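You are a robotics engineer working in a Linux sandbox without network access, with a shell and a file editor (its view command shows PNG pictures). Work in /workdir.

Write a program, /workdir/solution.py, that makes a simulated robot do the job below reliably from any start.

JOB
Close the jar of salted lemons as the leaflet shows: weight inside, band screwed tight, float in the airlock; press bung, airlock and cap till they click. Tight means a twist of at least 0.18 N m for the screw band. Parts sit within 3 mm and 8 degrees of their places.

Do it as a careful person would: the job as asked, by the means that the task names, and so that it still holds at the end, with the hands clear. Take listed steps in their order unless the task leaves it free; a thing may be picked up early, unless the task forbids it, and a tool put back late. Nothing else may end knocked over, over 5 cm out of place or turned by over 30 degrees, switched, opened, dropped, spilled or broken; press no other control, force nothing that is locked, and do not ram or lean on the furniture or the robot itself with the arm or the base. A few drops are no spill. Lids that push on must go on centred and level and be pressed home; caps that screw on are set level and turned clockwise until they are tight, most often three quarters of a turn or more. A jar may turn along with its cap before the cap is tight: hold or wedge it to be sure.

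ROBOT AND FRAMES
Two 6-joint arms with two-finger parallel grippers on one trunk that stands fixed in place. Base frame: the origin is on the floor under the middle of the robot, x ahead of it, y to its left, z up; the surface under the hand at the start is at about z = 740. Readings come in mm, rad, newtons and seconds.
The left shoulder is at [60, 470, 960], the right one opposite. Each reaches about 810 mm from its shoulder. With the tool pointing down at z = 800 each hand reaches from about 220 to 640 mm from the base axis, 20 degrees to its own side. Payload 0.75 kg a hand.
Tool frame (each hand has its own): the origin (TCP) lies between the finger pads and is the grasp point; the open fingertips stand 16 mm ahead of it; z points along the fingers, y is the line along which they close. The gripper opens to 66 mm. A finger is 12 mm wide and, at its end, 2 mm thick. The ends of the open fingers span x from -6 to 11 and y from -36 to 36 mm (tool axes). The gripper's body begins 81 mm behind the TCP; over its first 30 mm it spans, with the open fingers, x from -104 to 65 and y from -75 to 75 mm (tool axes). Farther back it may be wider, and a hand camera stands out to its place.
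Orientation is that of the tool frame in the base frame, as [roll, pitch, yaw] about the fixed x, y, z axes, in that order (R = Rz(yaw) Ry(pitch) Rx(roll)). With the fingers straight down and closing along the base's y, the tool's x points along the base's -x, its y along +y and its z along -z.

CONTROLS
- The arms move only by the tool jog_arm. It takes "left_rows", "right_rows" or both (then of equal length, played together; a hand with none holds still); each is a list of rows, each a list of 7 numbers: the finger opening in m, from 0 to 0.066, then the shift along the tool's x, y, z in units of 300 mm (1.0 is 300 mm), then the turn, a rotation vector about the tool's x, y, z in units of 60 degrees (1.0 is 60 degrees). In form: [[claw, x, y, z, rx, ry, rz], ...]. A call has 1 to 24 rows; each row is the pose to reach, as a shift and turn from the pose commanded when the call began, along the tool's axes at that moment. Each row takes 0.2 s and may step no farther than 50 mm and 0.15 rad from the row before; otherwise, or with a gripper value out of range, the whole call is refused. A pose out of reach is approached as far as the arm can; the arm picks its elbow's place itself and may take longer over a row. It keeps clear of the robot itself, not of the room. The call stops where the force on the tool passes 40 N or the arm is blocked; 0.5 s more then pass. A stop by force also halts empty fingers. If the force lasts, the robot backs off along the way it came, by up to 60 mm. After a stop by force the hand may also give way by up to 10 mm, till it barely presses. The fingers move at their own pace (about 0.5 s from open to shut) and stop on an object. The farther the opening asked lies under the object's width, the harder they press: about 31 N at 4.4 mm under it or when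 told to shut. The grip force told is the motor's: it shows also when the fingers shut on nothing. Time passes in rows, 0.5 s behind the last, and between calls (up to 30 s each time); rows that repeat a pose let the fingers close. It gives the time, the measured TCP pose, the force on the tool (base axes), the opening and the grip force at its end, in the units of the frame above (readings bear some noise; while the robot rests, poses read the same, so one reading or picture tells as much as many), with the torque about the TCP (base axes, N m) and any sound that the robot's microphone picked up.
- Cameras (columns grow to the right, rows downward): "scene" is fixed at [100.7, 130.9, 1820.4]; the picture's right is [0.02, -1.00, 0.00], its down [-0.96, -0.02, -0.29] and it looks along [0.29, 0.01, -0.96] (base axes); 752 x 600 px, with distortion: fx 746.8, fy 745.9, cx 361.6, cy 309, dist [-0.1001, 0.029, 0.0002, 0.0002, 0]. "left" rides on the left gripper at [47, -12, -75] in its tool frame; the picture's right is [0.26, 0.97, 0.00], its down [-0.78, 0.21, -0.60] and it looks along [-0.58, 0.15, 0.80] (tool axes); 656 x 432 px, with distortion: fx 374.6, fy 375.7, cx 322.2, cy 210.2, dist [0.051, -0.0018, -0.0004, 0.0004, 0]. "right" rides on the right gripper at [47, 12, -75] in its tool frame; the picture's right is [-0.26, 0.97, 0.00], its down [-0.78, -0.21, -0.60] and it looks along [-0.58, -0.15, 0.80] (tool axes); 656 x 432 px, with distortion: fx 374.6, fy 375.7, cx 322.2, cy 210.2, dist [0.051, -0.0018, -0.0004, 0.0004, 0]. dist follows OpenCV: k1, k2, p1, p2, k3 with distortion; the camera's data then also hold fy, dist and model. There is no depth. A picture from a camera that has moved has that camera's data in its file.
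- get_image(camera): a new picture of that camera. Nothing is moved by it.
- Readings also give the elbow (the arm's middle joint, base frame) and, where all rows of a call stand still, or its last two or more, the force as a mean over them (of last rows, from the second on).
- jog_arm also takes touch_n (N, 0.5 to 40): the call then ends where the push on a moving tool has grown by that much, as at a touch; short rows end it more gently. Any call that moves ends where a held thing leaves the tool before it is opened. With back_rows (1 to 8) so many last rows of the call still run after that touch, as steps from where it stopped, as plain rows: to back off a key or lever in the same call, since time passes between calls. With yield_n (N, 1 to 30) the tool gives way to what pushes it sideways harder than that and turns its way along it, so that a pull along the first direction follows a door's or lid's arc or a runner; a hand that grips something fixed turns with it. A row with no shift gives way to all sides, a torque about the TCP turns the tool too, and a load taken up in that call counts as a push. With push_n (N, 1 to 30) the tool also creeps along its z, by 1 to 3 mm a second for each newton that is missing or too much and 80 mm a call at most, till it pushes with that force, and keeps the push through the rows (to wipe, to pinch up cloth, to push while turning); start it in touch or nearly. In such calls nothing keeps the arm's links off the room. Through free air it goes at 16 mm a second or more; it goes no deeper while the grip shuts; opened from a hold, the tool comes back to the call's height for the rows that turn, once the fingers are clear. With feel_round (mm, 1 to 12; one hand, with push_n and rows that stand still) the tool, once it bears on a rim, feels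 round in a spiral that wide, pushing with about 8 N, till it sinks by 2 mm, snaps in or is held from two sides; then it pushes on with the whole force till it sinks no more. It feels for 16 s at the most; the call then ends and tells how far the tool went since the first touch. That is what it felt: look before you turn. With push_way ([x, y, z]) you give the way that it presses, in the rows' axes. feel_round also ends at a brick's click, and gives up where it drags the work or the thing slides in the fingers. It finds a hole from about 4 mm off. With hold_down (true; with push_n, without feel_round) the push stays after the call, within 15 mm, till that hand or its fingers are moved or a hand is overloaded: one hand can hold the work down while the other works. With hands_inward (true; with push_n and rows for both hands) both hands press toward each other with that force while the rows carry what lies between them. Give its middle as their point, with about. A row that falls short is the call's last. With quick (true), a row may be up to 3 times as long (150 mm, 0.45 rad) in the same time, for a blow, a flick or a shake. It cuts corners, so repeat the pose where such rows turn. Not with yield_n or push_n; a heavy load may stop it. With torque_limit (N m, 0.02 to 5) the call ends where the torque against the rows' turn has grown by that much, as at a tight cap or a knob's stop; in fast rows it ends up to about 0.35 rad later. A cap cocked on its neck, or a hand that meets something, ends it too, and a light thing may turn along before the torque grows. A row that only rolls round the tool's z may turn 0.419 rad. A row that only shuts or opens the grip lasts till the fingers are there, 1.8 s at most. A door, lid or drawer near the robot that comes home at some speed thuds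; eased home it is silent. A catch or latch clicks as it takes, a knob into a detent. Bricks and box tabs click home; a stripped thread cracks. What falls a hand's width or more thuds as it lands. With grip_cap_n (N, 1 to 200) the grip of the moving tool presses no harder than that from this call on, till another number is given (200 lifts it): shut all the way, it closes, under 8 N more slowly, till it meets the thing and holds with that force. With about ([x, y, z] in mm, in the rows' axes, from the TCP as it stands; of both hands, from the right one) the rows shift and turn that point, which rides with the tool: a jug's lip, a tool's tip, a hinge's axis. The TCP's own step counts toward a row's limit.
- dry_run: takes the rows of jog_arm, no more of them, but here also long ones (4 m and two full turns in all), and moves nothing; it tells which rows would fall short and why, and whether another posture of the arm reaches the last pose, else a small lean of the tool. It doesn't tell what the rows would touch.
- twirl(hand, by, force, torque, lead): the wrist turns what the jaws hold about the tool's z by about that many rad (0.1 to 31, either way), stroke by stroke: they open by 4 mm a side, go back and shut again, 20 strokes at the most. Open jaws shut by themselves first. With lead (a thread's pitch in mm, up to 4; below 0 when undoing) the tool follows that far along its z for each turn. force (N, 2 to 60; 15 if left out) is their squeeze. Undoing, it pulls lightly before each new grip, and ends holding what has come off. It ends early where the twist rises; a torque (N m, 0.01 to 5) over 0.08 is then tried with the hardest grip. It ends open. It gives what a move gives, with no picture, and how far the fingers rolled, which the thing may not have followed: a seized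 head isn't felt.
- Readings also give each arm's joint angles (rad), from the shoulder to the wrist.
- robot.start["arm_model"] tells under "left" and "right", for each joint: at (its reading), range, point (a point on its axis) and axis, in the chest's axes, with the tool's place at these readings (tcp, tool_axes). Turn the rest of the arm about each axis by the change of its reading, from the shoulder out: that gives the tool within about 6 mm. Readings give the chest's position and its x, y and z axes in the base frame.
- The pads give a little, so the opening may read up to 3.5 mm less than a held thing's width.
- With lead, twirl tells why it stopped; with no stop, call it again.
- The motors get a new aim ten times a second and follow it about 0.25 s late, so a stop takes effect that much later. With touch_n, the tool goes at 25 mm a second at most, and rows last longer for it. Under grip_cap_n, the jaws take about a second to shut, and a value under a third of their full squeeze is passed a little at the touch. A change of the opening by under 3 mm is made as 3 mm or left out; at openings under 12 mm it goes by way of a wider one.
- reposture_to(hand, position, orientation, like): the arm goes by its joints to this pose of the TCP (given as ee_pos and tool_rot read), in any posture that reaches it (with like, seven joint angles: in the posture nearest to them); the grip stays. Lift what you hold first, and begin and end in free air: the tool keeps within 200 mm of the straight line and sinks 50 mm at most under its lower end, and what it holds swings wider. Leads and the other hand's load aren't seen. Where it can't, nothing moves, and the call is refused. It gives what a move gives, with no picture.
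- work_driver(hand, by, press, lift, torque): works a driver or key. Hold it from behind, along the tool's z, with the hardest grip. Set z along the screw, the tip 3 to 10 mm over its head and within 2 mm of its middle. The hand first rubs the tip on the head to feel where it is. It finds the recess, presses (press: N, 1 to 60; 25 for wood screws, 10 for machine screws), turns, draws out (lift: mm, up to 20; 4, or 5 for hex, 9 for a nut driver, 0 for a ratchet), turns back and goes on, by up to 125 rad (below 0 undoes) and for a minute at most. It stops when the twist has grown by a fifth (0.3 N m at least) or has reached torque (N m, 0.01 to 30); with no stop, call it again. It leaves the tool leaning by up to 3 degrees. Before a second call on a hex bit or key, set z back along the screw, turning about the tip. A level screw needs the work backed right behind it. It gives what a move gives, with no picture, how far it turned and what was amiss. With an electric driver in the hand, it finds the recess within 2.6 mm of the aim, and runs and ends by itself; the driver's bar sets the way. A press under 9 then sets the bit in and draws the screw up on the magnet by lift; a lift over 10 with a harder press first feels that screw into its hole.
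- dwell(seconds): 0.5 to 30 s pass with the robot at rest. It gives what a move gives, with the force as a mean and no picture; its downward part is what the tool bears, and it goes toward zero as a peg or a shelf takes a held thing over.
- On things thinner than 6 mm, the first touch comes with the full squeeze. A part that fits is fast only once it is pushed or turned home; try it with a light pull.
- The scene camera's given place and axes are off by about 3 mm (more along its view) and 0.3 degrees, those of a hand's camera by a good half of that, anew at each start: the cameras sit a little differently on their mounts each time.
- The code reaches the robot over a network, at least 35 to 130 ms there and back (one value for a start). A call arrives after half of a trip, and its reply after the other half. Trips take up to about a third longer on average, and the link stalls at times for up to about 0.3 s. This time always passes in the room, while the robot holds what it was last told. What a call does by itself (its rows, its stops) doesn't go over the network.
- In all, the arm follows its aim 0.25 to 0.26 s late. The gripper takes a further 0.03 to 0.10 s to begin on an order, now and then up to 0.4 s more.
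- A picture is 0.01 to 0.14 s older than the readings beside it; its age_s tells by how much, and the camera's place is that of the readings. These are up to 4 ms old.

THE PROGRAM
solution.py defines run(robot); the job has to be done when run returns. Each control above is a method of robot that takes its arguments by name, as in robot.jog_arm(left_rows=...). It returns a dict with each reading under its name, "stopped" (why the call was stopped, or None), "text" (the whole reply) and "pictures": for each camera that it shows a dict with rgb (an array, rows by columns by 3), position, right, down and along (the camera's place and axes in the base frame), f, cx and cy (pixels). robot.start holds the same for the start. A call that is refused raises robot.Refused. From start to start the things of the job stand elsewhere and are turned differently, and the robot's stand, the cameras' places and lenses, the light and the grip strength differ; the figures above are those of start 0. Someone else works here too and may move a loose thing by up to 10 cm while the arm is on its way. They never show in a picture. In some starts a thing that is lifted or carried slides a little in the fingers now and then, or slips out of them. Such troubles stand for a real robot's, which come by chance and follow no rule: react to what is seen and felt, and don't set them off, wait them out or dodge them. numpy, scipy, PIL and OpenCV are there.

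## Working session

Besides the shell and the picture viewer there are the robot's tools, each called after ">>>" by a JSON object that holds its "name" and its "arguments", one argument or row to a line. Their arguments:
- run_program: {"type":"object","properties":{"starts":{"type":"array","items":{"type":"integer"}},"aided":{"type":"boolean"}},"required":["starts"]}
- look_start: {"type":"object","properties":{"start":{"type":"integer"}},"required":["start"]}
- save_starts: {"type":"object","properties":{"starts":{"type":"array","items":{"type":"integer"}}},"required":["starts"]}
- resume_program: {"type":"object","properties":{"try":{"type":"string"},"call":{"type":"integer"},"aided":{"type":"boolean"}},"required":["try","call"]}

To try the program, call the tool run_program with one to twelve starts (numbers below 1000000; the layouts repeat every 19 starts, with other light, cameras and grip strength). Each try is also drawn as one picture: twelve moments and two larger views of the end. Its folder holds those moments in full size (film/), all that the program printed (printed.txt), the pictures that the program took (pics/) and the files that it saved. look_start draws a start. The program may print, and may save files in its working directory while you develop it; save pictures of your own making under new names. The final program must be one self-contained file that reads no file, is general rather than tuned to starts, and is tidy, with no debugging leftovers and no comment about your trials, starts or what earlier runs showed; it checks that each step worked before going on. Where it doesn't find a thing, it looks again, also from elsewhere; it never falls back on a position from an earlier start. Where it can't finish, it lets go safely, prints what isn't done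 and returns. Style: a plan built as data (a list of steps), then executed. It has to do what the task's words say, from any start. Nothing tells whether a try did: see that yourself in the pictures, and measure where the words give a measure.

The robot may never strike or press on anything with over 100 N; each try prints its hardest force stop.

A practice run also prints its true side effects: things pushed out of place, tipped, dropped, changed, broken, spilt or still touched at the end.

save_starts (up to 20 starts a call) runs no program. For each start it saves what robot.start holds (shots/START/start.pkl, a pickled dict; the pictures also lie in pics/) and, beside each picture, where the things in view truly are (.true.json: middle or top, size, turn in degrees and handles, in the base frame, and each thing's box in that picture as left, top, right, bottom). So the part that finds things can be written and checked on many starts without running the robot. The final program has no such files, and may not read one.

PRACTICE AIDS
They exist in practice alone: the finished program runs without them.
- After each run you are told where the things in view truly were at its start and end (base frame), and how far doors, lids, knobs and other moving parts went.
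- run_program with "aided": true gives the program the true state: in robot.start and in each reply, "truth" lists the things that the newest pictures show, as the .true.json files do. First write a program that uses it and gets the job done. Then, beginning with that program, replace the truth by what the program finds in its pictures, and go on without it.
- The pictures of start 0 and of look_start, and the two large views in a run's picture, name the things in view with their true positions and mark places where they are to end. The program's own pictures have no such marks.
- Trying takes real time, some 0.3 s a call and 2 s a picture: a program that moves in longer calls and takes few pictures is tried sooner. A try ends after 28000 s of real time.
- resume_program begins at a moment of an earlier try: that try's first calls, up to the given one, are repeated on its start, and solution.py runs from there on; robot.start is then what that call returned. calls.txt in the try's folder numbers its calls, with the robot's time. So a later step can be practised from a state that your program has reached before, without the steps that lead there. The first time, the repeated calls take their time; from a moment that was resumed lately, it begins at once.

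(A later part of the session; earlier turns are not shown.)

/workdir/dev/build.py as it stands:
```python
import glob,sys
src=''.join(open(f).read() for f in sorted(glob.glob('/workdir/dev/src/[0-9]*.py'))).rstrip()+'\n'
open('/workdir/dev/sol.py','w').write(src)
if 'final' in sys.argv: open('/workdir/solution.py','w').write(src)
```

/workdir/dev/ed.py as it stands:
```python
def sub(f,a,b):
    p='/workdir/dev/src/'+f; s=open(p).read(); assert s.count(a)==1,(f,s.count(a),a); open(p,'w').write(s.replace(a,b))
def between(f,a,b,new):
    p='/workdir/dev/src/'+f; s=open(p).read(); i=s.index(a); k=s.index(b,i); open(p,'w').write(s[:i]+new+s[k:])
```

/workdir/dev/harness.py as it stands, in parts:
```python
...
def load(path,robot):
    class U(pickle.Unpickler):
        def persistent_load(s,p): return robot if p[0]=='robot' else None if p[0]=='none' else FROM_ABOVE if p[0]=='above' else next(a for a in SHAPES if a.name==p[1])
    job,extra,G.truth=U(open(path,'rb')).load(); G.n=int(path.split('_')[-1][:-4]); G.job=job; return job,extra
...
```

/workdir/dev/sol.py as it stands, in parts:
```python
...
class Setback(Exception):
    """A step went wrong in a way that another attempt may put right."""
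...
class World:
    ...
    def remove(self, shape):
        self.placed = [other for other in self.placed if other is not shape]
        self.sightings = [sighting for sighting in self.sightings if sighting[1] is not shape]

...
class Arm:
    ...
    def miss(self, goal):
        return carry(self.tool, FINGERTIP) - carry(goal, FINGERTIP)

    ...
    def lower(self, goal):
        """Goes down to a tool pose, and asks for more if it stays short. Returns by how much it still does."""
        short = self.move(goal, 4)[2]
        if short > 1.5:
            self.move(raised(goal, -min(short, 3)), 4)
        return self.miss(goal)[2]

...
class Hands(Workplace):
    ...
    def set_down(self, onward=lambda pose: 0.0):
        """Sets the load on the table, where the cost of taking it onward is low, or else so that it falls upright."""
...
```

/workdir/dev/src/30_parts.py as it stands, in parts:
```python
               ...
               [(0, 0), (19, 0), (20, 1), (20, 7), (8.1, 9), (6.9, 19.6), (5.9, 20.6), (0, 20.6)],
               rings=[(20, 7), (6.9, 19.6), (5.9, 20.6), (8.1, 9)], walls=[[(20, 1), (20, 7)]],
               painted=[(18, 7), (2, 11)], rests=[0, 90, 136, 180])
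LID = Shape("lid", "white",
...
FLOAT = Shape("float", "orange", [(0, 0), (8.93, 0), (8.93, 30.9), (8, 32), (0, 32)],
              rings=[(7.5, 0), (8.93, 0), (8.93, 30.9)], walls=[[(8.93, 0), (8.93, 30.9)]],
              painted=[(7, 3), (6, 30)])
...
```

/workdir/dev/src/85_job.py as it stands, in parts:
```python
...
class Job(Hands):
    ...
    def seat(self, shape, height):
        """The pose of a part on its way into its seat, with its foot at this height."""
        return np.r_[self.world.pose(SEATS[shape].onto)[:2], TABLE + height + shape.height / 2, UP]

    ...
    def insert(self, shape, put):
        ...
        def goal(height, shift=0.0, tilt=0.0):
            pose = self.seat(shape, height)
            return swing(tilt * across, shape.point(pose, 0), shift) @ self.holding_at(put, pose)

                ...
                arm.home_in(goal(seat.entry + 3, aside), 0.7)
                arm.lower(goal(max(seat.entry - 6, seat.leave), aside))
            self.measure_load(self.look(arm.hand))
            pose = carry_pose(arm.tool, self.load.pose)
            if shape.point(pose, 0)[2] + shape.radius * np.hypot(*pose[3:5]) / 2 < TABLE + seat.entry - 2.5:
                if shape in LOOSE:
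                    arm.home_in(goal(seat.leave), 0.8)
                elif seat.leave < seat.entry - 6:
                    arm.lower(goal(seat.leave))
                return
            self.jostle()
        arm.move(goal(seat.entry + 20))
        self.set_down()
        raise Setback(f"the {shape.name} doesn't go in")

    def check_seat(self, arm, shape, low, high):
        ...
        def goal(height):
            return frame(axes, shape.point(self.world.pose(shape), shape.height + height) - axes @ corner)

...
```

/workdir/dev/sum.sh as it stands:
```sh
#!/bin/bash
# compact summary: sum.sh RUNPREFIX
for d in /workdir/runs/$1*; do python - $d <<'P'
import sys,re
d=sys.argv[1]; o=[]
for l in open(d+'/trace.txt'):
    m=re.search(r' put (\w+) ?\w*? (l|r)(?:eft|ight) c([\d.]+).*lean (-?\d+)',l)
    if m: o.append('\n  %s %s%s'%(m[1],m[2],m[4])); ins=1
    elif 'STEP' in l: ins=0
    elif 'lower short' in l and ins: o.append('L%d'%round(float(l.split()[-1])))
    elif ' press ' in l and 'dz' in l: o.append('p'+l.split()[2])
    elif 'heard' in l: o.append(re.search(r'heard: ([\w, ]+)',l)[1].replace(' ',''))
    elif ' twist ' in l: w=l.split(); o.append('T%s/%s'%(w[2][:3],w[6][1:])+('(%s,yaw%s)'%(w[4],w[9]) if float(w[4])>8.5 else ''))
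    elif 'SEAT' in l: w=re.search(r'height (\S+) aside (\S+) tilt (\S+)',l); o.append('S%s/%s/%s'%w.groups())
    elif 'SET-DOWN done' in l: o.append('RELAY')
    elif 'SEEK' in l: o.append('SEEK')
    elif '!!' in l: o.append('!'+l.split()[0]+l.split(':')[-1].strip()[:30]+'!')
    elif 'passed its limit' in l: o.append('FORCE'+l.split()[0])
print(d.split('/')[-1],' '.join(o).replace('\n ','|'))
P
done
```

>>> {"name": "run_program", "arguments": {
  "starts": [79,80,81,82],
  "aided": true
}}

```text
start 79: the program ran to its end; ended at 711 s after 613 calls; force stops 0; side effects: fj bung on the floor; picture: runs/052_start79/film.png
truly, at the start (base frame, mm): lemon jar middle [368.0, 1.0, 807.0], turned 124.0 degrees; brown weight middle [421.0, 395.0, 751.0], turned 25.0 degrees; white jar lid middle [484.0, 59.0, 750.0], turned 43.0 degrees; orange float middle [344.0, 103.0, 756.0], turned -117.0 degrees; screw band middle [600.0, -219.0, 749.0], turned 96.0 degrees; red bung middle [351.0, 321.0, 750.0], turned -52.0 degrees; airlock cup middle [334.0, 207.0, 756.0], turned 1.0 degrees; green airlock cap middle [297.0, -128.0, 746.0], turned 76.0 degrees; airlock drainer middle [480.0, 280.0, 754.0], turned -90.0 degrees; leaflet middle [651.0, 68.0, 873.0], turned -91.0 degrees
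truly, at the end (base frame, mm): lemon jar middle [364.0, -3.0, 807.0], turned 68.0 degrees; brown weight middle [365.0, -2.0, 855.0], turned -61.0 degrees; white jar lid middle [363.0, -3.0, 879.0], turned -167.0 degrees; orange float middle [351.0, 111.0, 756.0], turned -98.0 degrees; screw band middle [364.0, -3.0, 872.0], turned -108.0 degrees; airlock cup middle [334.0, 207.0, 756.0], turned 1.0 degrees; green airlock cap middle [297.0, -128.0, 746.0], turned 76.0 degrees; airlock drainer middle [480.0, 280.0, 754.0], turned -90.0 degrees; green pizza box lid flap middle [280.0, -695.0, 741.0], turned to 0.0 degrees (shut 90.0, open 0.0)
truly, parts that move: green pizza box lid flap turns from 90 (shut) to 0 (open) degrees: 0 at the start, 0 to 0 on the way, 0 at the end
#46 place the weight: the weight has slipped out
#121 place the lid: the lid has slipped out
#199 place the band: the band has slipped out
#412 place the bung: the bung has slipped out
#441 place the bung: the bung isn't on the jar
#469 place the bung: the bung isn't on the jar
#497 place the bung: the bung isn't on the jar
#525 place the bung: the bung isn't on the jar
#553 place the bung: the bung isn't on the jar
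#581 place the bung: the bung isn't on the jar
#609 place the bung: the bung isn't on the jar
#609 Giving up: the bung isn't on the jar
#611 Not done: place the bung
#611 Not done: press the bung
#611 Not done: place the airlock cup
#611 Not done: press the airlock cup
#611 Not done: place the float
#611 Not done: place the cap
#611 Not done: press the cap

start 80: the program ran to its end; ended at 1849 s after 1499 calls; force stops 0; side effects: none; picture: runs/052_start80/film.png
truly, at the start (base frame, mm): lemon jar middle [379.0, 125.0, 807.0], turned -29.0 degrees; brown weight middle [480.0, -85.0, 751.0], turned -140.0 degrees; white jar lid middle [357.0, -140.0, 750.0], turned -114.0 degrees; orange float middle [497.0, 123.0, 756.0], turned -6.0 degrees; screw band middle [457.0, -208.0, 749.0], turned 135.0 degrees; red bung middle [531.0, 337.0, 750.0], turned -45.0 degrees; airlock cup middle [495.0, 412.0, 756.0], turned -150.0 degrees; green airlock cap middle [562.0, -242.0, 746.0], turned -157.0 degrees; airlock drainer middle [480.0, 280.0, 754.0], turned -90.0 degrees; leaflet middle [661.0, 60.0, 873.0], turned -90.0 degrees; salt mill middle [690.0, 370.0, 830.0], turned -90.0 degrees
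truly, at the end (base frame, mm): lemon jar middle [376.0, 123.0, 807.0], turned -30.0 degrees; brown weight middle [375.0, 124.0, 855.0], turned 98.0 degrees; white jar lid middle [376.0, 122.0, 879.0], turned -6.0 degrees; orange float middle [370.0, -41.0, 749.0], turned -64.0 degrees; screw band middle [376.0, 123.0, 872.0], turned 36.0 degrees; red bung middle [376.0, 122.0, 890.0], turned 20.0 degrees; airlock cup middle [376.0, 122.0, 915.0], turned 27.0 degrees; green airlock cap middle [376.0, 122.0, 943.0], turned 135.0 degrees; airlock drainer middle [480.0, 280.0, 754.0], turned -90.0 degrees; green pizza box lid flap middle [280.0, -695.0, 741.0], turned to 0.0 degrees (shut 90.0, open 0.0)
truly, parts that move: green pizza box lid flap turns from 90 (shut) to 0 (open) degrees: 0 at the start, 0 to 0 on the way, 0 at the end
#36 place the weight: the weight has slipped out
#126 place the lid: the lid has slipped out
#332 place the bung: the bung has slipped out
#445 place the airlock cup: the airlock cup has slipped out
#517 place the float: the float has slipped out
#751 place the cap: the cap doesn't go in
#900 place the cap: the cap doesn't go in
#1062 place the cap: the cap doesn't go in
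#1228 place the cap: the cap doesn't go in
#1402 place the cap: the cap doesn't go in

start 81: the program ran to its end; ended at 328 s after 213 calls; force stops 0; side effects: none; picture: runs/052_start81/film.png
truly, at the start (base frame, mm): lemon jar middle [455.0, -79.0, 807.0], turned -143.0 degrees; brown weight middle [399.0, 206.0, 751.0], turned 169.0 degrees; white jar lid middle [333.0, -139.0, 750.0], turned -177.0 degrees; orange float middle [359.0, -20.0, 756.0], turned 178.0 degrees; screw band middle [353.0, 68.0, 749.0], turned 179.0 degrees; red bung middle [410.0, 285.0, 750.0], turned 131.0 degrees; airlock cup middle [447.0, 93.0, 756.0], turned -26.0 degrees; green airlock cap middle [488.0, -242.0, 746.0], turned 48.0 degrees; airlock drainer middle [480.0, 230.0, 754.0], turned -90.0 degrees; leaflet middle [638.0, -20.0, 873.0], turned -89.0 degrees; salt mill middle [690.0, 320.0, 830.0], turned -90.0 degrees
truly, at the end (base frame, mm): lemon jar middle [455.0, -79.0, 807.0], turned -143.0 degrees; brown weight middle [327.0, 178.0, 753.0], turned -5.0 degrees; white jar lid middle [333.0, -139.0, 750.0], turned -177.0 degrees; orange float middle [359.0, -20.0, 756.0], turned 178.0 degrees; screw band middle [353.0, 68.0, 749.0], turned 179.0 degrees; red bung middle [410.0, 285.0, 750.0], turned 131.0 degrees; airlock cup middle [457.0, 152.0, 756.0], turned -90.0 degrees; green airlock cap middle [488.0, -242.0, 746.0], turned 48.0 degrees; airlock drainer middle [480.0, 230.0, 754.0], turned -90.0 degrees; green pizza box lid flap middle [280.0, -745.0, 741.0], turned to 0.0 degrees (shut 90.0, open 0.0)
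truly, parts that move: green pizza box lid flap turns from 90 (shut) to 0 (open) degrees: 0 at the start, 0 to 0 on the way, 0 at the end
#48 place the weight: the weight has slipped out
#68 place the weight: the weight isn't where it was
#89 place the weight: the weight isn't where it was
#106 place the weight: the weight isn't where it was
#148 place the weight: the weight isn't where it was
#169 place the weight: the weight isn't where it was
#190 place the weight: the weight isn't where it was
#211 place the weight: the weight isn't where it was
#211 Giving up: the weight isn't where it was
#213 Not done: place the weight
#213 Not done: place the lid
#213 Not done: place the band
#213 Not done: screw the band
#213 Not done: place the bung
#213 Not done: press the bung
#213 Not done: place the airlock cup
#213 Not done: press the airlock cup
#213 Not done: place the float
#213 Not done: place the cap
#213 Not done: press the cap

start 82: the program ran to its end; ended at 906 s after 705 calls; force stops 0; side effects: none; picture: runs/052_start82/film.png
truly, at the start (base frame, mm): lemon jar middle [438.0, 112.0, 807.0], turned 75.0 degrees; brown weight middle [444.0, 12.0, 751.0], turned 5.0 degrees; white jar lid middle [364.0, -46.0, 750.0], turned 175.0 degrees; orange float middle [516.0, 20.0, 756.0], turned 94.0 degrees; screw band middle [637.0, -230.0, 749.0], turned 110.0 degrees; red bung middle [513.0, 405.0, 750.0], turned 170.0 degrees; airlock cup middle [440.0, -97.0, 756.0], turned 76.0 degrees; green airlock cap middle [478.0, -92.0, 746.0], turned 119.0 degrees; airlock drainer middle [530.0, 280.0, 754.0], turned -90.0 degrees; leaflet middle [711.0, 60.0, 873.0], turned -90.0 degrees
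truly, at the end (base frame, mm): lemon jar middle [437.0, 111.0, 807.0], turned 71.0 degrees; white jar lid middle [437.0, 111.0, 879.0], turned -171.0 degrees; orange float middle [435.0, 110.0, 926.0], turned 85.0 degrees; screw band middle [437.0, 111.0, 872.0], turned -5.0 degrees; red bung middle [437.0, 111.0, 890.0], turned 104.0 degrees; airlock cup middle [437.0, 111.0, 915.0], turned -83.0 degrees; green airlock cap middle [437.0, 111.0, 943.0], turned 124.0 degrees; green pizza box lid flap middle [330.0, -695.0, 741.0], turned to 0.0 degrees (shut 90.0, open 0.0); airlock drainer middle [530.0, 280.0, 754.0], turned -90.0 degrees
truly, parts that move: green pizza box lid flap turns from 90 (shut) to 0 (open) degrees: 0 at the start, 0 to 0 on the way, 0 at the end
#36 place the weight: the weight has slipped out
#119 place the lid: the lid has slipped out
#184 place the band: the band has slipped out
#201 place the band: the band isn't where it was
#375 place the bung: the bung has slipped out
#475 place the airlock cup: the airlock cup has slipped out
#593 place the cap: the cap has slipped out
#628 place the cap: the arm doesn't reach there
```

```bash
cd /workdir && sed -i "s/    elif '!!' in l: o/    elif 'DROP' in l: o.append('DROP'+l.split()[-1])\n    elif '!!' in l: o/" dev/sum.sh; dev/sum.sh 052 | cut -c1-1500; sed -n '/DROP/,/#106/p' runs/052_start81/trace.txt | grep -v "    move\|travel" | cut -c1-150 | head -40
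```

```text
052_start79 | weight l-16 thud DROPz214 !#46the weight has slipped out! SEEK | weight l-32 L1 S105.4/1.2/0.3 | lid l-16 thud DROPz279 !#121the lid has slipped out! SEEK | lid l-32 L1 S127.0/0.8/0.3 | band r-13 thud DROPz187 !#199the band has slipped out! SEEK | band r16 L1 L2 S128.1/0.9/0.5 T3.9/.19 T4.0/.19 T1.9/.51(10.03,yaw117.0) T0.7/.61(10.77,yaw88.0) T0.3/.48(11.12,yaw68.0) S122.5/0.6/0.2 | bung l17 thud,thud thud,thud DROPz268 !#412the bung has slipped out! SEEK !#441the bung isn't on the jar! SEEK !#469the bung isn't on the jar! SEEK !#497the bung isn't on the jar! SEEK !#525the bung isn't on the jar! SEEK !#553the bung isn't on the jar! SEEK !#581the bung isn't on the jar! SEEK !#609the bung isn't on the jar! !#609the bung isn't on the jar! !#611place the bung! !#611press the bung! !#611place the airlock cup! !#611press the airlock cup! !#611place the float! !#611place the cap! !#611press the cap!
052_start80 DROPz55 !#36the weight has slipped out! SEEK | weight l-40 L-1 S106.4/1.0/2.0 | lid l-32 thud DROPz250 !#126the lid has slipped out! SEEK | lid l-23 L1 S129.3/0.9/0.1 | band r-42 L1 L1 S128.7/0.2/0.5 T5.8/.14 T3.7/.42(9.54,yaw-30.0) T0.1/.68(9.66,yaw-30.0) S122.6/0.8/0.3 | bung l8 thud DROPz205 !#332the bung has slipped out! SEEK | bung r51 L-1 L0 p8 p12 S140.7/0.3/0.3 p10 p14 p18 p22 snap p26 S139.1/0.8/0.7 | airlock l-80 DROPz280 snap !#445the airlock cup has slipped ou! SEEK S145.3/0.9/0.2 | float l9 thud DROPz172 !#517the float has slipped out! SEEK RELAY | float r51 L1 L0 L1 L0 S170.0/1.4/0.9 | cap r39 L14 L13 L12 pop L13 L12 L12 RELAY !#751the cap doesn't go in! p10 p14 p18 snap p22 S144.0/0.7/0.3 | cap l6 pop L14 L14 L13 L14 L13 L14 RELAY !#900the cap doesn't go in! p10 p14 p18 snap p22 S144.7/1.1/0.6 SEEK | cap l23 pop L19 L19 L18 L20 L19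 L19 RELAY !#1062the cap doesn't go in! p10 p14 p18 snap p22 S143.9/1.1/0.6 SEEK | cap l-9 pop L16 L17 snap L15 pop snap pop L16 L16 L17 RELAY !#1228the cap doesn't go in! p10 p14 p18 snap p22 S143.6/1.6/0.7 SEEK | cap l7 pop L18 L18 L18 snap pop L17 L17 L15 RELAY !#1402the cap doesn't go in! p10 p14 p18 snap p22 S143.2/1.6/0.6 SEEK | cap l2 L0 S196.2/1.3/1.0 p10 snap p14 S194.6/1.2/1.1
052_start81 | weight l-40 thud DROPz188 !#48the weight has slipped out! SEEK !#68the weight isn't where it was! SEEK !#89the weight isn't where it was! SEEK !#106the weight isn't where it was! SEEK !#148the weight isn't where it was! SEEK !#169the weight isn't where it was! SEEK !#190the weight isn't where it was! SEEK !#211the weight isn't where it was! !#211the weight isn't where it was! !#213place the weight! !#213place the lid! !#213place the band! !#213screw the band! !#213place the bung! !#213press the bung! !#213place the airlock cup! !#213press the airlock cup! !#213place the float! !#213place the cap! !#213press the cap!
052_start82 DROPz63 !#36the weight has slipped out! SEEK | weight r-40 L0 S106.5/0.9/0.6 | lid l-15 DROPz111 !#119the lid has slipped out! SEEK | lid l16 L1 S129.4/0.7/0.3 DROPz51 !#184the band has slipped out! SEEK !#201the band isn't where it was! SEEK | band r-38 L-1 L1 S128.2/0.8/0.2 T5.8/.12 T3.7/.43(9.55,yaw72.0) T0.1/.60(9.68,yaw71.0) S122.3/0.8/0.2 DROPz63 !#375the bung has slipped out! SEEK | bung l23 L-1 L0 p8 p12 S140.0/1.1/0.4 p10 p14 p18 p22 snap p26 S138.8/0.6/0.5 | airlock l-59 thud DROPz166 !#475the airlock cup has slipped ou! SEEK | airlock r-90 L-4 L0 p10 p14 snap p18 S143.4/0.8/0.3 | float r52 L1 S168.0/2.7/3.0 | cap l45 thud DROPz319 !#593the cap has slipped out! SEEK | cap r42 !#628the arm doesn't reach there! RELAY SEEK | cap l15 L1 S195.2/1.7/0.6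 snap p10 S194.4/0.8/0.5
#39 !! DROP: weight z188
#41   see jar q0.46 sh0.38 d [ 0.4 -0.4  2.2] tilt [ 0.  -0.1  0. ] rng 217
#43   see jar q0.46 sh0.38 d [-0.3  0.4  0.8] tilt [-0.  -0.1 -0. ] rng 214
#48 !! place the weight: the weight has slipped out
#50 STEP place weight
#50 SEEK weight
#63 FOUND weight [328.7 175.  751.1  -0.5  -0.5  -0.7] [327.0, 178.0, 753.0]
#63  take weight left c0.4 w40 lean -90 head 170 open 56 q[ 1.2  0.8  1.6 -0.7  1.4  2.4]
#68   see weight NONE
#68 !! place the weight: the weight isn't where it was
#69 STEP place weight
#69 SEEK weight
#82 FOUND weight [328.2 176.  751.2  -0.7  -0.1  -0.7] [327.0, 178.0, 753.0]
#82  take weight left c1.5 w40 lean -90 head 160 open 56 q[ 1.2  0.7  1.8 -0.9  1.1  2.2]
#87   see weight q0.25 sh0.67 d [-2.8  1.5  1.4] tilt [-2.7 -1.1 17.4] rng 114
#89   see weight NONE
#89 !! place the weight: the weight isn't where it was
#90 STEP place weight
#90 SEEK weight
#101 FOUND weight [328.7 176.  751.4  -0.7  -0.1  -0.7] [327.0, 178.0, 753.0]
#101  take weight left c2.4 w40 lean -90 head 160 open 56 q[ 1.2  0.7  1.8 -0.9  1.1  2.2]
#106   see weight NONE
```

```bash
cd /workdir && sed -n '/DROP: float/,/STEP place cap/p' runs/052_start80/trace.txt | grep -v "    move\|travel\|see band\|see bung\|see lid\|see jar\|see airl" | cut -c1-150 | head -60
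```

```text
#507 !! DROP: float z172
#517 !! place the float: the float has slipped out
#519 STEP place float
#519 SEEK float
#527 FOUND float [496.3 122.  756.    0.    0.   -1. ] [499.0, 120.0, 756.0]
#527  take float left c3.0 w18 lean -136 head 90 open 34 q[ 0.4  0.8  1.5  1.1  0.7 -2. ]
#532   see float q0.55 sh0.84 d [-0.9  0.9  2.4] tilt [ 0.1  0.2 -0.1] rng 113
#534   see float q0.54 sh0.82 d [0.1 0.  0.3] tilt [ 0.1  0.2 -0.1] rng 109
#538     lower short -2.6
#539   grip width 16.6
#541   see float q0.66 sh0.82 d [ 1.6  0.5 -1. ] tilt [ 3.1  0.1 -3.3] rng 96
#541 SET-DOWN float
#542 reposture_to REFUSED it found no way there; nothing moved
#542 reposture_to REFUSED it found no way there; nothing moved
#543 reposture_to REFUSED it found no way there; nothing moved
#545 reposture_to REFUSED it found no way there; nothing moved
#545 reposture_to REFUSED it found no way there; nothing moved
#550   see float q0.67 sh0.82 d [-0.1 -0.   0.1] tilt [ 0.2 -0.3 -0.2] rng 96
#555 SET-DOWN done
#555  take float right c0.3 w18 lean 48 head 0 open 34 q[0.6 1.  1.2 0.8 1.3 0.9]
#563   see float q0.57 sh1.00 d [-1.4  3.5  0. ] tilt [-1.4 -0.5  1.7] rng 125
#565   see float q0.61 sh1.00 d [-0.2 -0.   0.1] tilt [-0.3  0.1  0.3] rng 122
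#568     lower short -1.1
#569   grip width 16.8
#571   see float q0.69 sh0.80 d [-0.7 -0.6  3.2] tilt [-2.2  1.1  2.6] rng 105
#571  put float right c0.0 w18 lean 51 head 70 open 34 q[ 1.   0.6  1.2  0.4  0.4 -0.5]
#582   see float q0.69 sh0.81 d [-0.3 -0.   0.8] tilt [-0.3 -0.7  0.4] rng 106
#584     lower short 1.3
#585   see float q0.66 sh0.78 d [-1.8  0.  -1.6] tilt [-4.3 -0.3  6.3] rng 105
#588   see float q0.70 sh0.81 d [ 1.8 -0.1  1.6] tilt [ 4.2  0.3 -6.2] rng 106
#591     lower short -0.0
#592   see float q0.59 sh0.74 d [-3.9  0.1 -3.4] tilt [ 3.3  0.6 -3.9] rng 104
#595   see float q0.71 sh0.81 d [4.  0.  2.4] tilt [-2.6 -0.   3. ] rng 105
#602     lower short 1.4
#603   see float q0.78 sh0.78 d [-2.9 -0.2  2.1] tilt [-7.2 -1.  11.4] rng 108
#606   see float q0.69 sh0.82 d [ 2.8  0.  -0.6] tilt [ 5.1  0.4 -8.6] rng 107
#611     lower short -0.1
#612   see float q0.69 sh0.83 d [-4.5 -0.2  4.3] tilt [-6.  -0.1 10.7] rng 112
#627   see float q0.43 sh0.53 d [-0.8 -0.6 -0.8] tilt [-0.2  0.3  0.8] rng 173
#627 SEAT float height 170.0 aside 1.4 tilt 0.9 [377.0, 117.0, 955.0]
#627   est-truth jar[-3.1  1.7  0. ] cap[0.1 2.3 0.4] ight[-3.9  1.2  1.3] lid[-3.8  0.6 -0.5] band[-3.3  1.5 -0.5] bung[-3.8  0.6 -1.2]  cup[-4.2  0.
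#627 STEP place cap
```

```bash
cd /workdir && grep -l "slipped out" runs/0[234]*/trace.txt runs/05[01]*/trace.txt; ls -d runs/0[34]* runs/051* | wc -l; cd dev; python t9.py r052:81 p58 p62 68 87 r052:80 532 541 627loat 2>&1 | tail -3; grep -n "get_image" ../runs/052_start81/calls.txt | sed -n 12,22p; python - <<'E'
import pickle,harness
j,_=harness.load('/workdir/runs/052_start81/state_69.pkl',None); print(harness.G.truth['brown weight'])
E
```

```text
51
    im=np.array(Image.open(P[int(arg[1:])])); out.append(cv2.resize(im,(S,int(S*im.shape[0]/im.shape[1])),interpolation=cv2.INTER_AREA)); continue
                           ~^^^^^^^^^^^^^^
KeyError: 58
34:34 51.0 s get_image
41:41 61.0 s get_image
43:43 62.2 s get_image
48:48 67.2 s get_image
52:52 75.3 s get_image
55:55 79.3 s get_image
57:57 81.0 s get_image
59:59 83.4 s get_image
61:61 85.8 s get_image
63:63 88.5 s get_image
68:68 96.3 s get_image
{'name': 'brown weight', 'centre': [327.0, 178.0, 753.0], 'size': [40.0, 40.0, 23.0], 'yaw': -5.0, 'tilt': 133, 'foot_top_z': [728.0, 778.0]}
```

```bash
cd /workdir; grep -h "slipped\|isn't where" runs/03*/trace.txt runs/042*/trace.txt runs/051*/trace.txt | cut -c1-80; cd dev; python t9.py r052:81 p61 p63 68 87 r052:80 532 541 627oat 571 2>&1 | tail -3
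```

```text
#61 !! place the lid: the lid isn't where it was
#101 !! place the band: the band isn't where it was
#305 !! place the float: the jar isn't where it was
#317 !! place the float: the jar isn't where it was
#329 !! place the float: the jar isn't where it was
#341 !! place the float: the jar isn't where it was
#353 !! place the float: the jar isn't where it was
#365 !! place the float: the jar isn't where it was
#377 !! place the float: the jar isn't where it was
#389 !! place the float: the jar isn't where it was
#389 !! Giving up: the jar isn't where it was
#76 !! place the lid: the jar isn't where it was
#89 !! place the lid: the jar isn't where it was
#102 !! place the lid: the jar isn't where it was
#115 !! place the lid: the jar isn't where it was
#128 !! place the lid: the jar isn't where it was
#143 !! place the lid: the jar isn't where it was
#216 !! place the band: the jar isn't where it was
#231 !! place the band: the jar isn't where it was
#287 !! place the band: the jar isn't where it was
#677 !! place the float: the jar isn't where it was
#682 !! place the float: the jar isn't where it was
#687 !! place the float: the jar isn't where it was
#692 !! place the float: the jar isn't where it was
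#697 !! place the float: the jar isn't where it was
#702 !! place the float: the jar isn't where it was
#707 !! place the float: the jar isn't where it was
#712 !! place the float: the jar isn't where it was
#712 !! Giving up: the jar isn't where it was
#161 !! place the band: the jar isn't where it was
#176 !! place the band: the jar isn't where it was
#352 !! place the band: the jar isn't where it was
#666 !! place the float: the float isn't where it was
#64 !! place the lid: the lid isn't where it was
#160 !! place the band: the jar isn't where it was
#175 !! place the band: the jar isn't where it was
#190 !! place the band: the jar isn't where it was
#205 !! place the band: the jar isn't where it was
#220 !! place the band: the jar isn't where it was
#233 !! place the band: the jar isn't where it was
#246 !! place the band: the jar isn't where it was
#261 !! place the band: the jar isn't where it was
#261 !! Giving up: the jar isn't where it was
#275 !! place the bung: the bung isn't where it was
#415 !! place the airlock cup: the airlock cup isn't where it was
#283 !! screw the band: the band isn't where it was
#287 !! screw the band: the band isn't where it was
#291 !! screw the band: the band isn't where it was
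#295 !! screw the band: the band isn't where it was
#299 !! screw the band: the band isn't where it was
#422 !! place the cap: the cap isn't where it was
#301 !! place the airlock cup: the airlock cup isn't where it was
```

View /workdir/tmp/v.png

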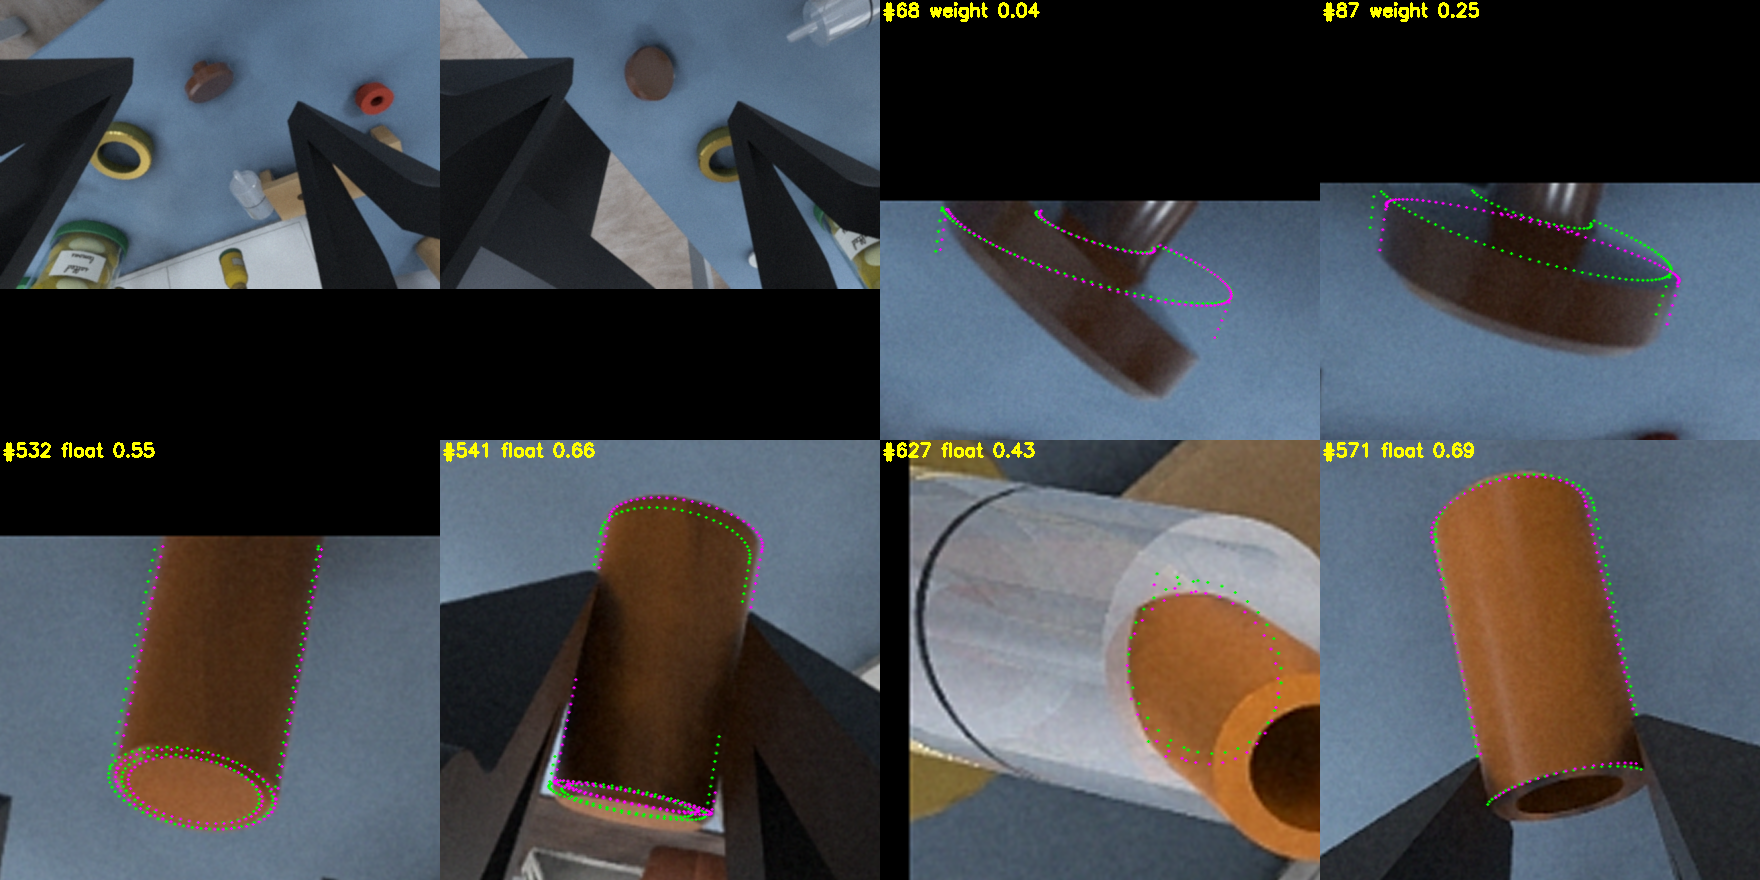

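```bash
cd /workdir; sed -n '/^#612/,/^#627/p' runs/052_start80/trace.txt | cut -c1-130 | head -24; cat dev/t16.py
```

```text
#612   see float q0.69 sh0.83 d [-4.5 -0.2  4.3] tilt [-6.  -0.1 10.7] rng 112
#613     move z212.0 off [ 2.2  1.1 17.1] F [ 4.9 10.6  1.3]
#614     move z212.0 off [ 2.1  0.8 16.7] F [-0.8 -1.5  8.5]
#615     move z212.0 off [ 2.3  0.9 16.7] F [-1.1 -3.4 13.7]
#616     move z212.0 off [ 2.1  0.8 16.6] F [-2.9 -3.6 10.4]
#617     move z212.0 off [ 1.8  0.9 16.3] F [-2.2 -2.1 11.1]
#618     move z212.0 off [ 1.2 -0.2 16.1] F [-3.2 -4.4  9.7]
#619     move z212.0 off [ 1.4  0.5 16. ] F [-4.2 -6.6 11.8]
#620     move z212.0 off [ 1.3  0.1 15.9] F [-3.2 -6.6 12.5]
#621     move z212.0 off [ 1.4  0.6 16. ] F [-2.2 -5.9 12.1]
#622     move z228.0 off [-0.1 -0.7  0.1] F [2.9 5.1 5.5]
#624     move z258.3 off [-0.6  0.8 -2.4] F [ 2.6  2.4 -5.7]
#626   travel right gap 44 [ 1.   0.4  1.5  1.3  0.2 -0.1]
#627   see airlock cup q0.52 sh0.89 d [0.6 1.  0.3] tilt [-0.2  0.1  0.4] rng 182
"""re-run recorded tracks of one shape: old vs new"""
from t9 import *
name=sys.argv[1]; lim=float(sys.argv[2])
for a in sys.argv[3:]:
    run=run_of(a); P=pics_of(run); T=pickle.load(open(run+'/tracks.pkl','rb')); row=[]
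    for t in T:
        if t['shape']!=name or t['n'] not in P: continue
        pic=pic_of(P[t['n']],t); sh=shape_of(t); oth=[(SH[a],b) for a,b in t['others']]
        r=pic.track(sh,t['exp'],t['cov'],oth); o=t['r'] and Sighting(*(t["r"]+(3,))[:5])
        f=lambda s: '%.2f/%.1f'%(s.quality,np.linalg.norm((s.pose-t['exp'])[:3])) if s else '-'
        if not o or not r or min(o.quality,r.quality)<lim or np.linalg.norm((o.pose-r.pose)[:3])>0.7: row.append('#%d %s>%s'%(t['n'],f(o),f(r)))
    print(a,'; '.join(row[:22]))
```

```bash
cd /workdir/dev && python - <<'E'
from ed import *
sub('30_parts.py','rings=[(7.5, 0), (8.93, 0)','rings=[(6, 0), (8.93, 0)')
sub('30_parts.py','rings=[(20, 7), (6.9, 19.6)','rings=[(19.4, 0.3), (20, 7), (6.9, 19.6)')
sub('30_parts.py','rests=[0, 90, 136, 180]','rests=[0, 90, 133, 180]')
sub('85_job.py','''                    arm.lower(goal(seat.leave))
                return
''','''                    arm.lower(goal(seat.leave))
                if arm.miss(goal(seat.leave))[2] < 6:
                    return
''')
sub('85_job.py','''        self.set_down()
        raise Setback(f"the {shape.name} doesn't go in")''','''        self.set_down()
        self.world.remove(shape)
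        raise Setback(f"the {shape.name} doesn't go in")''')
E
python build.py; python t16.py weight 0.4 051:70 051:71 051:72 051:73 051:76 051:78 042:60 042:61 042:62 052:81; python t9.py r052:82 $(grep "see cap\|see band" ../runs/052_start82/trace.txt | awk '{print substr($1,2) substr($3,length($3)-2)}' | sed -n '4,6p') >/dev/null; grep "FOUND\| take \|SET-DOWN" ../runs/052_start82/trace.txt | cut -c1-110
```

```text
051:70 
051:71 
051:72 #76 ->0.23/1.1; #79 0.35/0.6>0.35/0.6; #81 0.33/0.5>0.33/0.5
051:73 #85 0.39/1.3>0.39/1.3
051:76 
051:78 
042:60 
042:61 #48 0.39/0.9>0.39/0.9
042:62 
052:81 #34 0.34/0.5>0.34/0.5; #68 ->0.03/1.5; #87 0.25/3.5>0.13/4.5; #89 ->0.12/0.5; #106 ->0.21/3.6; #148 ->-0.00/0.3; #169 ->-0.00/0.9; #190 ->-0.00/0.4; #211 ->0.05/2.4
#21  take weight left c0.8 w14 lean -32 head 200 open 30 q[ 1.1  1.1  0.9 -0.6  1.2 -1.5]
#47 FOUND weight [447.2  12.5 750.4   0.    0.    1. ] [446.0, 11.0, 751.0]
#47  take weight right c0.4 w14 lean -40 head 200 open 30 q[ 1.   0.9  1.3 -1.   0.5 -1.7]
#91  take lid left c0.5 w25 lean -16 head 100 open 41 q[1.  0.9 1.1 0.1 0.9 2.6]
#129 FOUND lid [367.7 -69.1 749.6  -0.    0.    1. ] [368.0, -70.0, 750.0]
#129  take lid left c0.4 w25 lean 16 head 300 open 41 q[ 1.1  1.   0.9 -0.   0.9 -0. ]
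#167  take band right c0.4 w58 lean -40 head 170 open 66 q[ 0.6  0.9  1.3 -1.   0.6 -1.7]
#197 FOUND band [ 637.8 -230.   748.8   -0.     0.     1. ] [638.0, -231.0, 749.0]
#197  take band right c0.3 w58 lean 40 head 0 open 66 q[ 0.5  0.9  1.3 -0.9  0.4  1.3]
#216 FOUND band [ 709.3 -297.5  748.7    0.     0.     1. ] [709.0, -298.0, 749.0]
#216  take band right c1.7 w58 lean -40 head 170 open 66 q[ 0.4  1.1  1.  -0.7  0.6 -2.1]
#258  take band left c0.3 w58 lean 0 head 486 open 66 q[ 0.8  0.7  1.2 -0.   1.3  2.9]
#302  take band left c0.3 w58 lean 0 head 486 open 66 q[ 0.8  0.7  1.2 -0.   1.3  2.9]
#336  take band left c0.3 w58 lean 0 head 486 open 66 q[ 0.8  0.7  1.2 -0.   1.3  2.9]
#357  take bung left c0.0 w23 lean 8 head 350 open 39 q[ 0.2  0.6  1.8 -0.   0.7 -0.1]
#384 FOUND bung [513.3 405.  749.8   0.    0.    1. ] [514.0, 404.0, 750.0]
#384  take bung left c0.2 w23 lean 24 head 30 open 39 q[ 0.3  0.5  1.9 -0.7  0.5  1.3]
#441  take airlock cup left c1.6 w32 lean -60 head 160 open 48 q[ 0.9  1.1  0.9  0.3  0.6 -1.3]
#485 FOUND airlock cup [438.7 -98.5 755.8   0.3   1.    0. ] [440.0, -99.0, 756.0]
#485  take airlock cup right c1.7 w32 lean -90 head 160 open 48 q[ 0.9  0.8  1.4  2.7 -0.8 -0.1]
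#527  take float right c0.5 w18 lean 48 head 70 open 34 q[ 0.7  1.   1.2  1.1  0.4 -1.4]
#564  take cap left c0.7 w38 lean 40 head 310 open 54 q[ 1.   1.1  0.9 -0.1  0.4  0.1]
#602 FOUND cap [ 605.9 -120.1  746.5    0.    -0.     1. ] [609.0, -121.0, 759.0]
#602  take cap right c1.9 w38 lean 48 head 0 open 54 q[ 0.7  1.   1.2 -1.2  0.6  1.7]
#629 SET-DOWN cap
#638 SET-DOWN done
#648 FOUND cap [405.8  -2.6 746.4   0.   -0.    1. ] [408.0, -3.0, 746.0]
#648  take cap left c0.5 w38 lean 16 head 10 open 54 q[ 1.   1.   0.9 -0.3  1.1  1.3]
```

>>> {"name": "run_program", "arguments": {
  "starts": [80,81,83,84,85],
  "aided": true
}}

```text
start 80: the program ran to its end; ended at 737 s after 589 calls; force stops 0; side effects: none; picture: runs/053_start80/film.png
truly, at the start (base frame, mm): lemon jar middle [379.0, 125.0, 807.0], turned -29.0 degrees; brown weight middle [480.0, -85.0, 751.0], turned -140.0 degrees; white jar lid middle [357.0, -140.0, 750.0], turned -114.0 degrees; orange float middle [497.0, 123.0, 756.0], turned -6.0 degrees; screw band middle [457.0, -208.0, 749.0], turned 135.0 degrees; red bung middle [531.0, 337.0, 750.0], turned -45.0 degrees; airlock cup middle [495.0, 412.0, 756.0], turned -150.0 degrees; green airlock cap middle [562.0, -242.0, 746.0], turned -157.0 degrees; airlock drainer middle [480.0, 280.0, 754.0], turned -90.0 degrees; leaflet middle [661.0, 60.0, 873.0], turned -90.0 degrees; salt mill middle [690.0, 370.0, 830.0], turned -90.0 degrees
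truly, at the end (base frame, mm): lemon jar middle [378.0, 125.0, 807.0], turned -46.0 degrees; brown weight middle [379.0, 125.0, 855.0], turned 81.0 degrees; white jar lid middle [378.0, 125.0, 879.0], turned -154.0 degrees; orange float middle [376.0, 127.0, 926.0], turned 33.0 degrees; screw band middle [378.0, 125.0, 872.0], turned 19.0 degrees; red bung middle [378.0, 125.0, 890.0], turned -98.0 degrees; airlock cup middle [378.0, 125.0, 915.0], turned 46.0 degrees; green airlock cap middle [378.0, 125.0, 943.0], turned -67.0 degrees; airlock drainer middle [480.0, 280.0, 754.0], turned -90.0 degrees; green pizza box lid flap middle [280.0, -695.0, 741.0], turned to 0.0 degrees (shut 90.0, open 0.0)
truly, parts that move: green pizza box lid flap turns from 90 (shut) to 0 (open) degrees: 0 at the start, 0 to 0 on the way, 0 at the end
#36 place the weight: the weight has slipped out
#118 place the lid: the lid has slipped out
#336 place the bung: the bung has slipped out
#414 place the airlock cup: the airlock cup has slipped out
#485 place the float: the float has slipped out

start 81: the program ran to its end; ended at 868 s after 689 calls; force stops 0; side effects: none; picture: runs/053_start81/film.png
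truly, at the start (base frame, mm): lemon jar middle [455.0, -79.0, 807.0], turned -143.0 degrees; brown weight middle [399.0, 206.0, 751.0], turned 169.0 degrees; white jar lid middle [333.0, -139.0, 750.0], turned -177.0 degrees; orange float middle [359.0, -20.0, 756.0], turned 178.0 degrees; screw band middle [353.0, 68.0, 749.0], turned 179.0 degrees; red bung middle [410.0, 285.0, 750.0], turned 131.0 degrees; airlock cup middle [447.0, 93.0, 756.0], turned -26.0 degrees; green airlock cap middle [488.0, -242.0, 746.0], turned 48.0 degrees; airlock drainer middle [480.0, 230.0, 754.0], turned -90.0 degrees; leaflet middle [638.0, -20.0, 873.0], turned -89.0 degrees; salt mill middle [690.0, 320.0, 830.0], turned -90.0 degrees
truly, at the end (base frame, mm): lemon jar middle [454.0, -82.0, 807.0], turned -144.0 degrees; white jar lid middle [453.0, -82.0, 879.0], turned 174.0 degrees; screw band middle [454.0, -82.0, 872.0], turned -89.0 degrees; red bung middle [453.0, -82.0, 890.0], turned 97.0 degrees; airlock cup middle [453.0, -82.0, 915.0], turned 14.0 degrees; green airlock cap middle [453.0, -82.0, 943.0], turned 58.0 degrees; airlock drainer middle [480.0, 231.0, 754.0], turned -90.0 degrees; green pizza box lid flap middle [280.0, -745.0, 741.0], turned to 0.0 degrees (shut 90.0, open 0.0)
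truly, parts that move: green pizza box lid flap turns from 90 (shut) to 0 (open) degrees: 0 at the start, 0 to 0 on the way, 0 at the end
#48 place the weight: the weight has slipped out
#165 place the band: the band isn't where it was
#187 place the band: the band has slipped out
#366 place the bung: the bung has slipped out
#441 place the airlock cup: the airlock cup isn't where it was
#546 place the float: the float has slipped out
#657 press the cap: the cap hasn't clicked

start 83: the program ran to its end; ended at 1145 s after 911 calls; force stops 0; side effects: none; picture: runs/053_start83/film.png
truly, at the start (base frame, mm): lemon jar middle [514.0, -44.0, 807.0], turned -9.0 degrees; brown weight middle [355.0, 21.0, 751.0], turned -103.0 degrees; white jar lid middle [402.0, -78.0, 750.0], turned 89.0 degrees; orange float middle [536.0, 149.0, 756.0], turned 87.0 degrees; screw band middle [379.0, -238.0, 749.0], turned 136.0 degrees; red bung middle [457.0, 102.0, 750.0], turned -24.0 degrees; airlock cup middle [572.0, 209.0, 756.0], turned 160.0 degrees; green airlock cap middle [518.0, -144.0, 746.0], turned -72.0 degrees; leaflet middle [711.0, 60.0, 873.0], turned -90.0 degrees; airlock drainer middle [539.0, 250.0, 754.0], turned -122.0 degrees
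truly, at the end (base frame, mm): lemon jar middle [512.0, -51.0, 807.0], turned -24.0 degrees; white jar lid middle [512.0, -51.0, 879.0], turned 110.0 degrees; screw band middle [512.0, -51.0, 872.0], turned 146.0 degrees; red bung middle [512.0, -51.0, 890.0], turned -85.0 degrees; airlock cup middle [512.0, -51.0, 915.0], turned -57.0 degrees; green airlock cap middle [512.0, -51.0, 943.0], turned -114.0 degrees; green pizza box lid flap middle [330.0, -695.0, 741.0], turned to 0.0 degrees (shut 90.0, open 0.0); airlock drainer middle [539.0, 250.0, 754.0], turned -122.0 degrees
truly, parts that move: green pizza box lid flap turns from 90 (shut) to 0 (open) degrees: 0 at the start, 0 to 0 on the way, 0 at the end
#37 place the weight: the weight has slipped out
#113 place the lid: the lid has slipped out
#128 place the lid: the lid isn't where it was
#265 place the band: the band has slipped out
#536 place the bung: the bung has slipped out
#699 place the float: the float has slipped out
#802 place the cap: the cap has slipped out
#874 press the cap: the cap hasn't clicked

start 84: the program ran to its end; ended at 990 s after 744 calls; force stops 0; side effects: fj airlock on the floor; picture: runs/053_start84/film.png
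truly, at the start (base frame, mm): lemon jar middle [473.0, 2.0, 807.0], turned -85.0 degrees; brown weight middle [354.0, 99.0, 751.0], turned 88.0 degrees; white jar lid middle [321.0, -127.0, 750.0], turned 66.0 degrees; orange float middle [427.0, -204.0, 756.0], turned -42.0 degrees; screw band middle [353.0, -22.0, 749.0], turned 135.0 degrees; red bung middle [324.0, 171.0, 750.0], turned 114.0 degrees; airlock cup middle [430.0, 105.0, 756.0], turned -141.0 degrees; green airlock cap middle [508.0, -324.0, 746.0], turned 23.0 degrees; airlock drainer middle [480.0, 230.0, 754.0], turned -90.0 degrees; leaflet middle [650.0, 46.0, 873.0], turned -88.0 degrees
truly, at the end (base frame, mm): lemon jar middle [464.0, 3.0, 807.0], turned -101.0 degrees; white jar lid middle [464.0, 3.0, 879.0], turned 160.0 degrees; orange float middle [427.0, -204.0, 756.0], turned -42.0 degrees; screw band middle [464.0, 3.0, 872.0], turned -18.0 degrees; red bung middle [464.0, 3.0, 890.0], turned 166.0 degrees; green airlock cap middle [508.0, -324.0, 746.0], turned 23.0 degrees; airlock drainer middle [480.0, 230.0, 754.0], turned -90.0 degrees; green pizza box lid flap middle [280.0, -745.0, 741.0], turned to 0.0 degrees (shut 90.0, open 0.0)
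truly, parts that move: green pizza box lid flap turns from 90 (shut) to 0 (open) degrees: 0 at the start, 0 to 0 on the way, 0 at the end
#51 place the weight: the weight has slipped out
#179 place the band: the band has slipped out
#461 place the airlock cup: the airlock cup isn't where it was
#495 place the airlock cup: the airlock cup isn't on the jar
#531 place the airlock cup: the airlock cup isn't on the jar
#573 place the airlock cup: the airlock cup isn't on the jar
#615 place the airlock cup: the airlock cup isn't on the jar
#657 place the airlock cup: the airlock cup isn't on the jar
#700 place the airlock cup: the airlock cup isn't on the jar
#742 place the airlock cup: the airlock cup isn't on the jar
#742 Giving up: the airlock cup isn't on the jar
#743 Not done: place the airlock cup
#743 Not done: press the airlock cup
#743 Not done: place the float
#743 Not done: place the cap
#743 Not done: press the cap

start 85: the program ran to its end; ended at 657 s after 550 calls; force stops 0; side effects: none; picture: runs/053_start85/film.png
truly, at the start (base frame, mm): lemon jar middle [342.0, -125.0, 807.0], turned 157.0 degrees; brown weight middle [455.0, 24.0, 751.0], turned 157.0 degrees; white jar lid middle [596.0, -295.0, 750.0], turned -75.0 degrees; orange float middle [438.0, -191.0, 756.0], turned -62.0 degrees; screw band middle [327.0, 22.0, 749.0], turned 150.0 degrees; red bung middle [395.0, 224.0, 750.0], turned -39.0 degrees; airlock cup middle [308.0, 130.0, 756.0], turned 127.0 degrees; green airlock cap middle [348.0, 113.0, 746.0], turned 171.0 degrees; airlock drainer middle [480.0, 230.0, 754.0], turned -90.0 degrees; leaflet middle [644.0, 33.0, 873.0], turned -95.0 degrees
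truly, at the end (base frame, mm): lemon jar middle [340.0, -127.0, 807.0], turned 146.0 degrees; white jar lid middle [341.0, -127.0, 879.0], turned -53.0 degrees; screw band middle [340.0, -127.0, 872.0], turned -172.0 degrees; red bung middle [341.0, -127.0, 890.0], turned -178.0 degrees; airlock cup middle [341.0, -127.0, 915.0], turned 79.0 degrees; green airlock cap middle [341.0, -127.0, 943.0], turned 172.0 degrees; airlock drainer middle [480.0, 230.0, 754.0], turned -90.0 degrees; green pizza box lid flap middle [280.0, -745.0, 741.0], turned to 0.0 degrees (shut 90.0, open 0.0)
truly, parts that move: green pizza box lid flap turns from 90 (shut) to 0 (open) degrees: 0 at the start, 0 to 0 on the way, 0 at the end
#46 place the weight: the weight has slipped out
#118 place the lid: the lid has slipped out
#485 place the cap: the cap has slipped out
```

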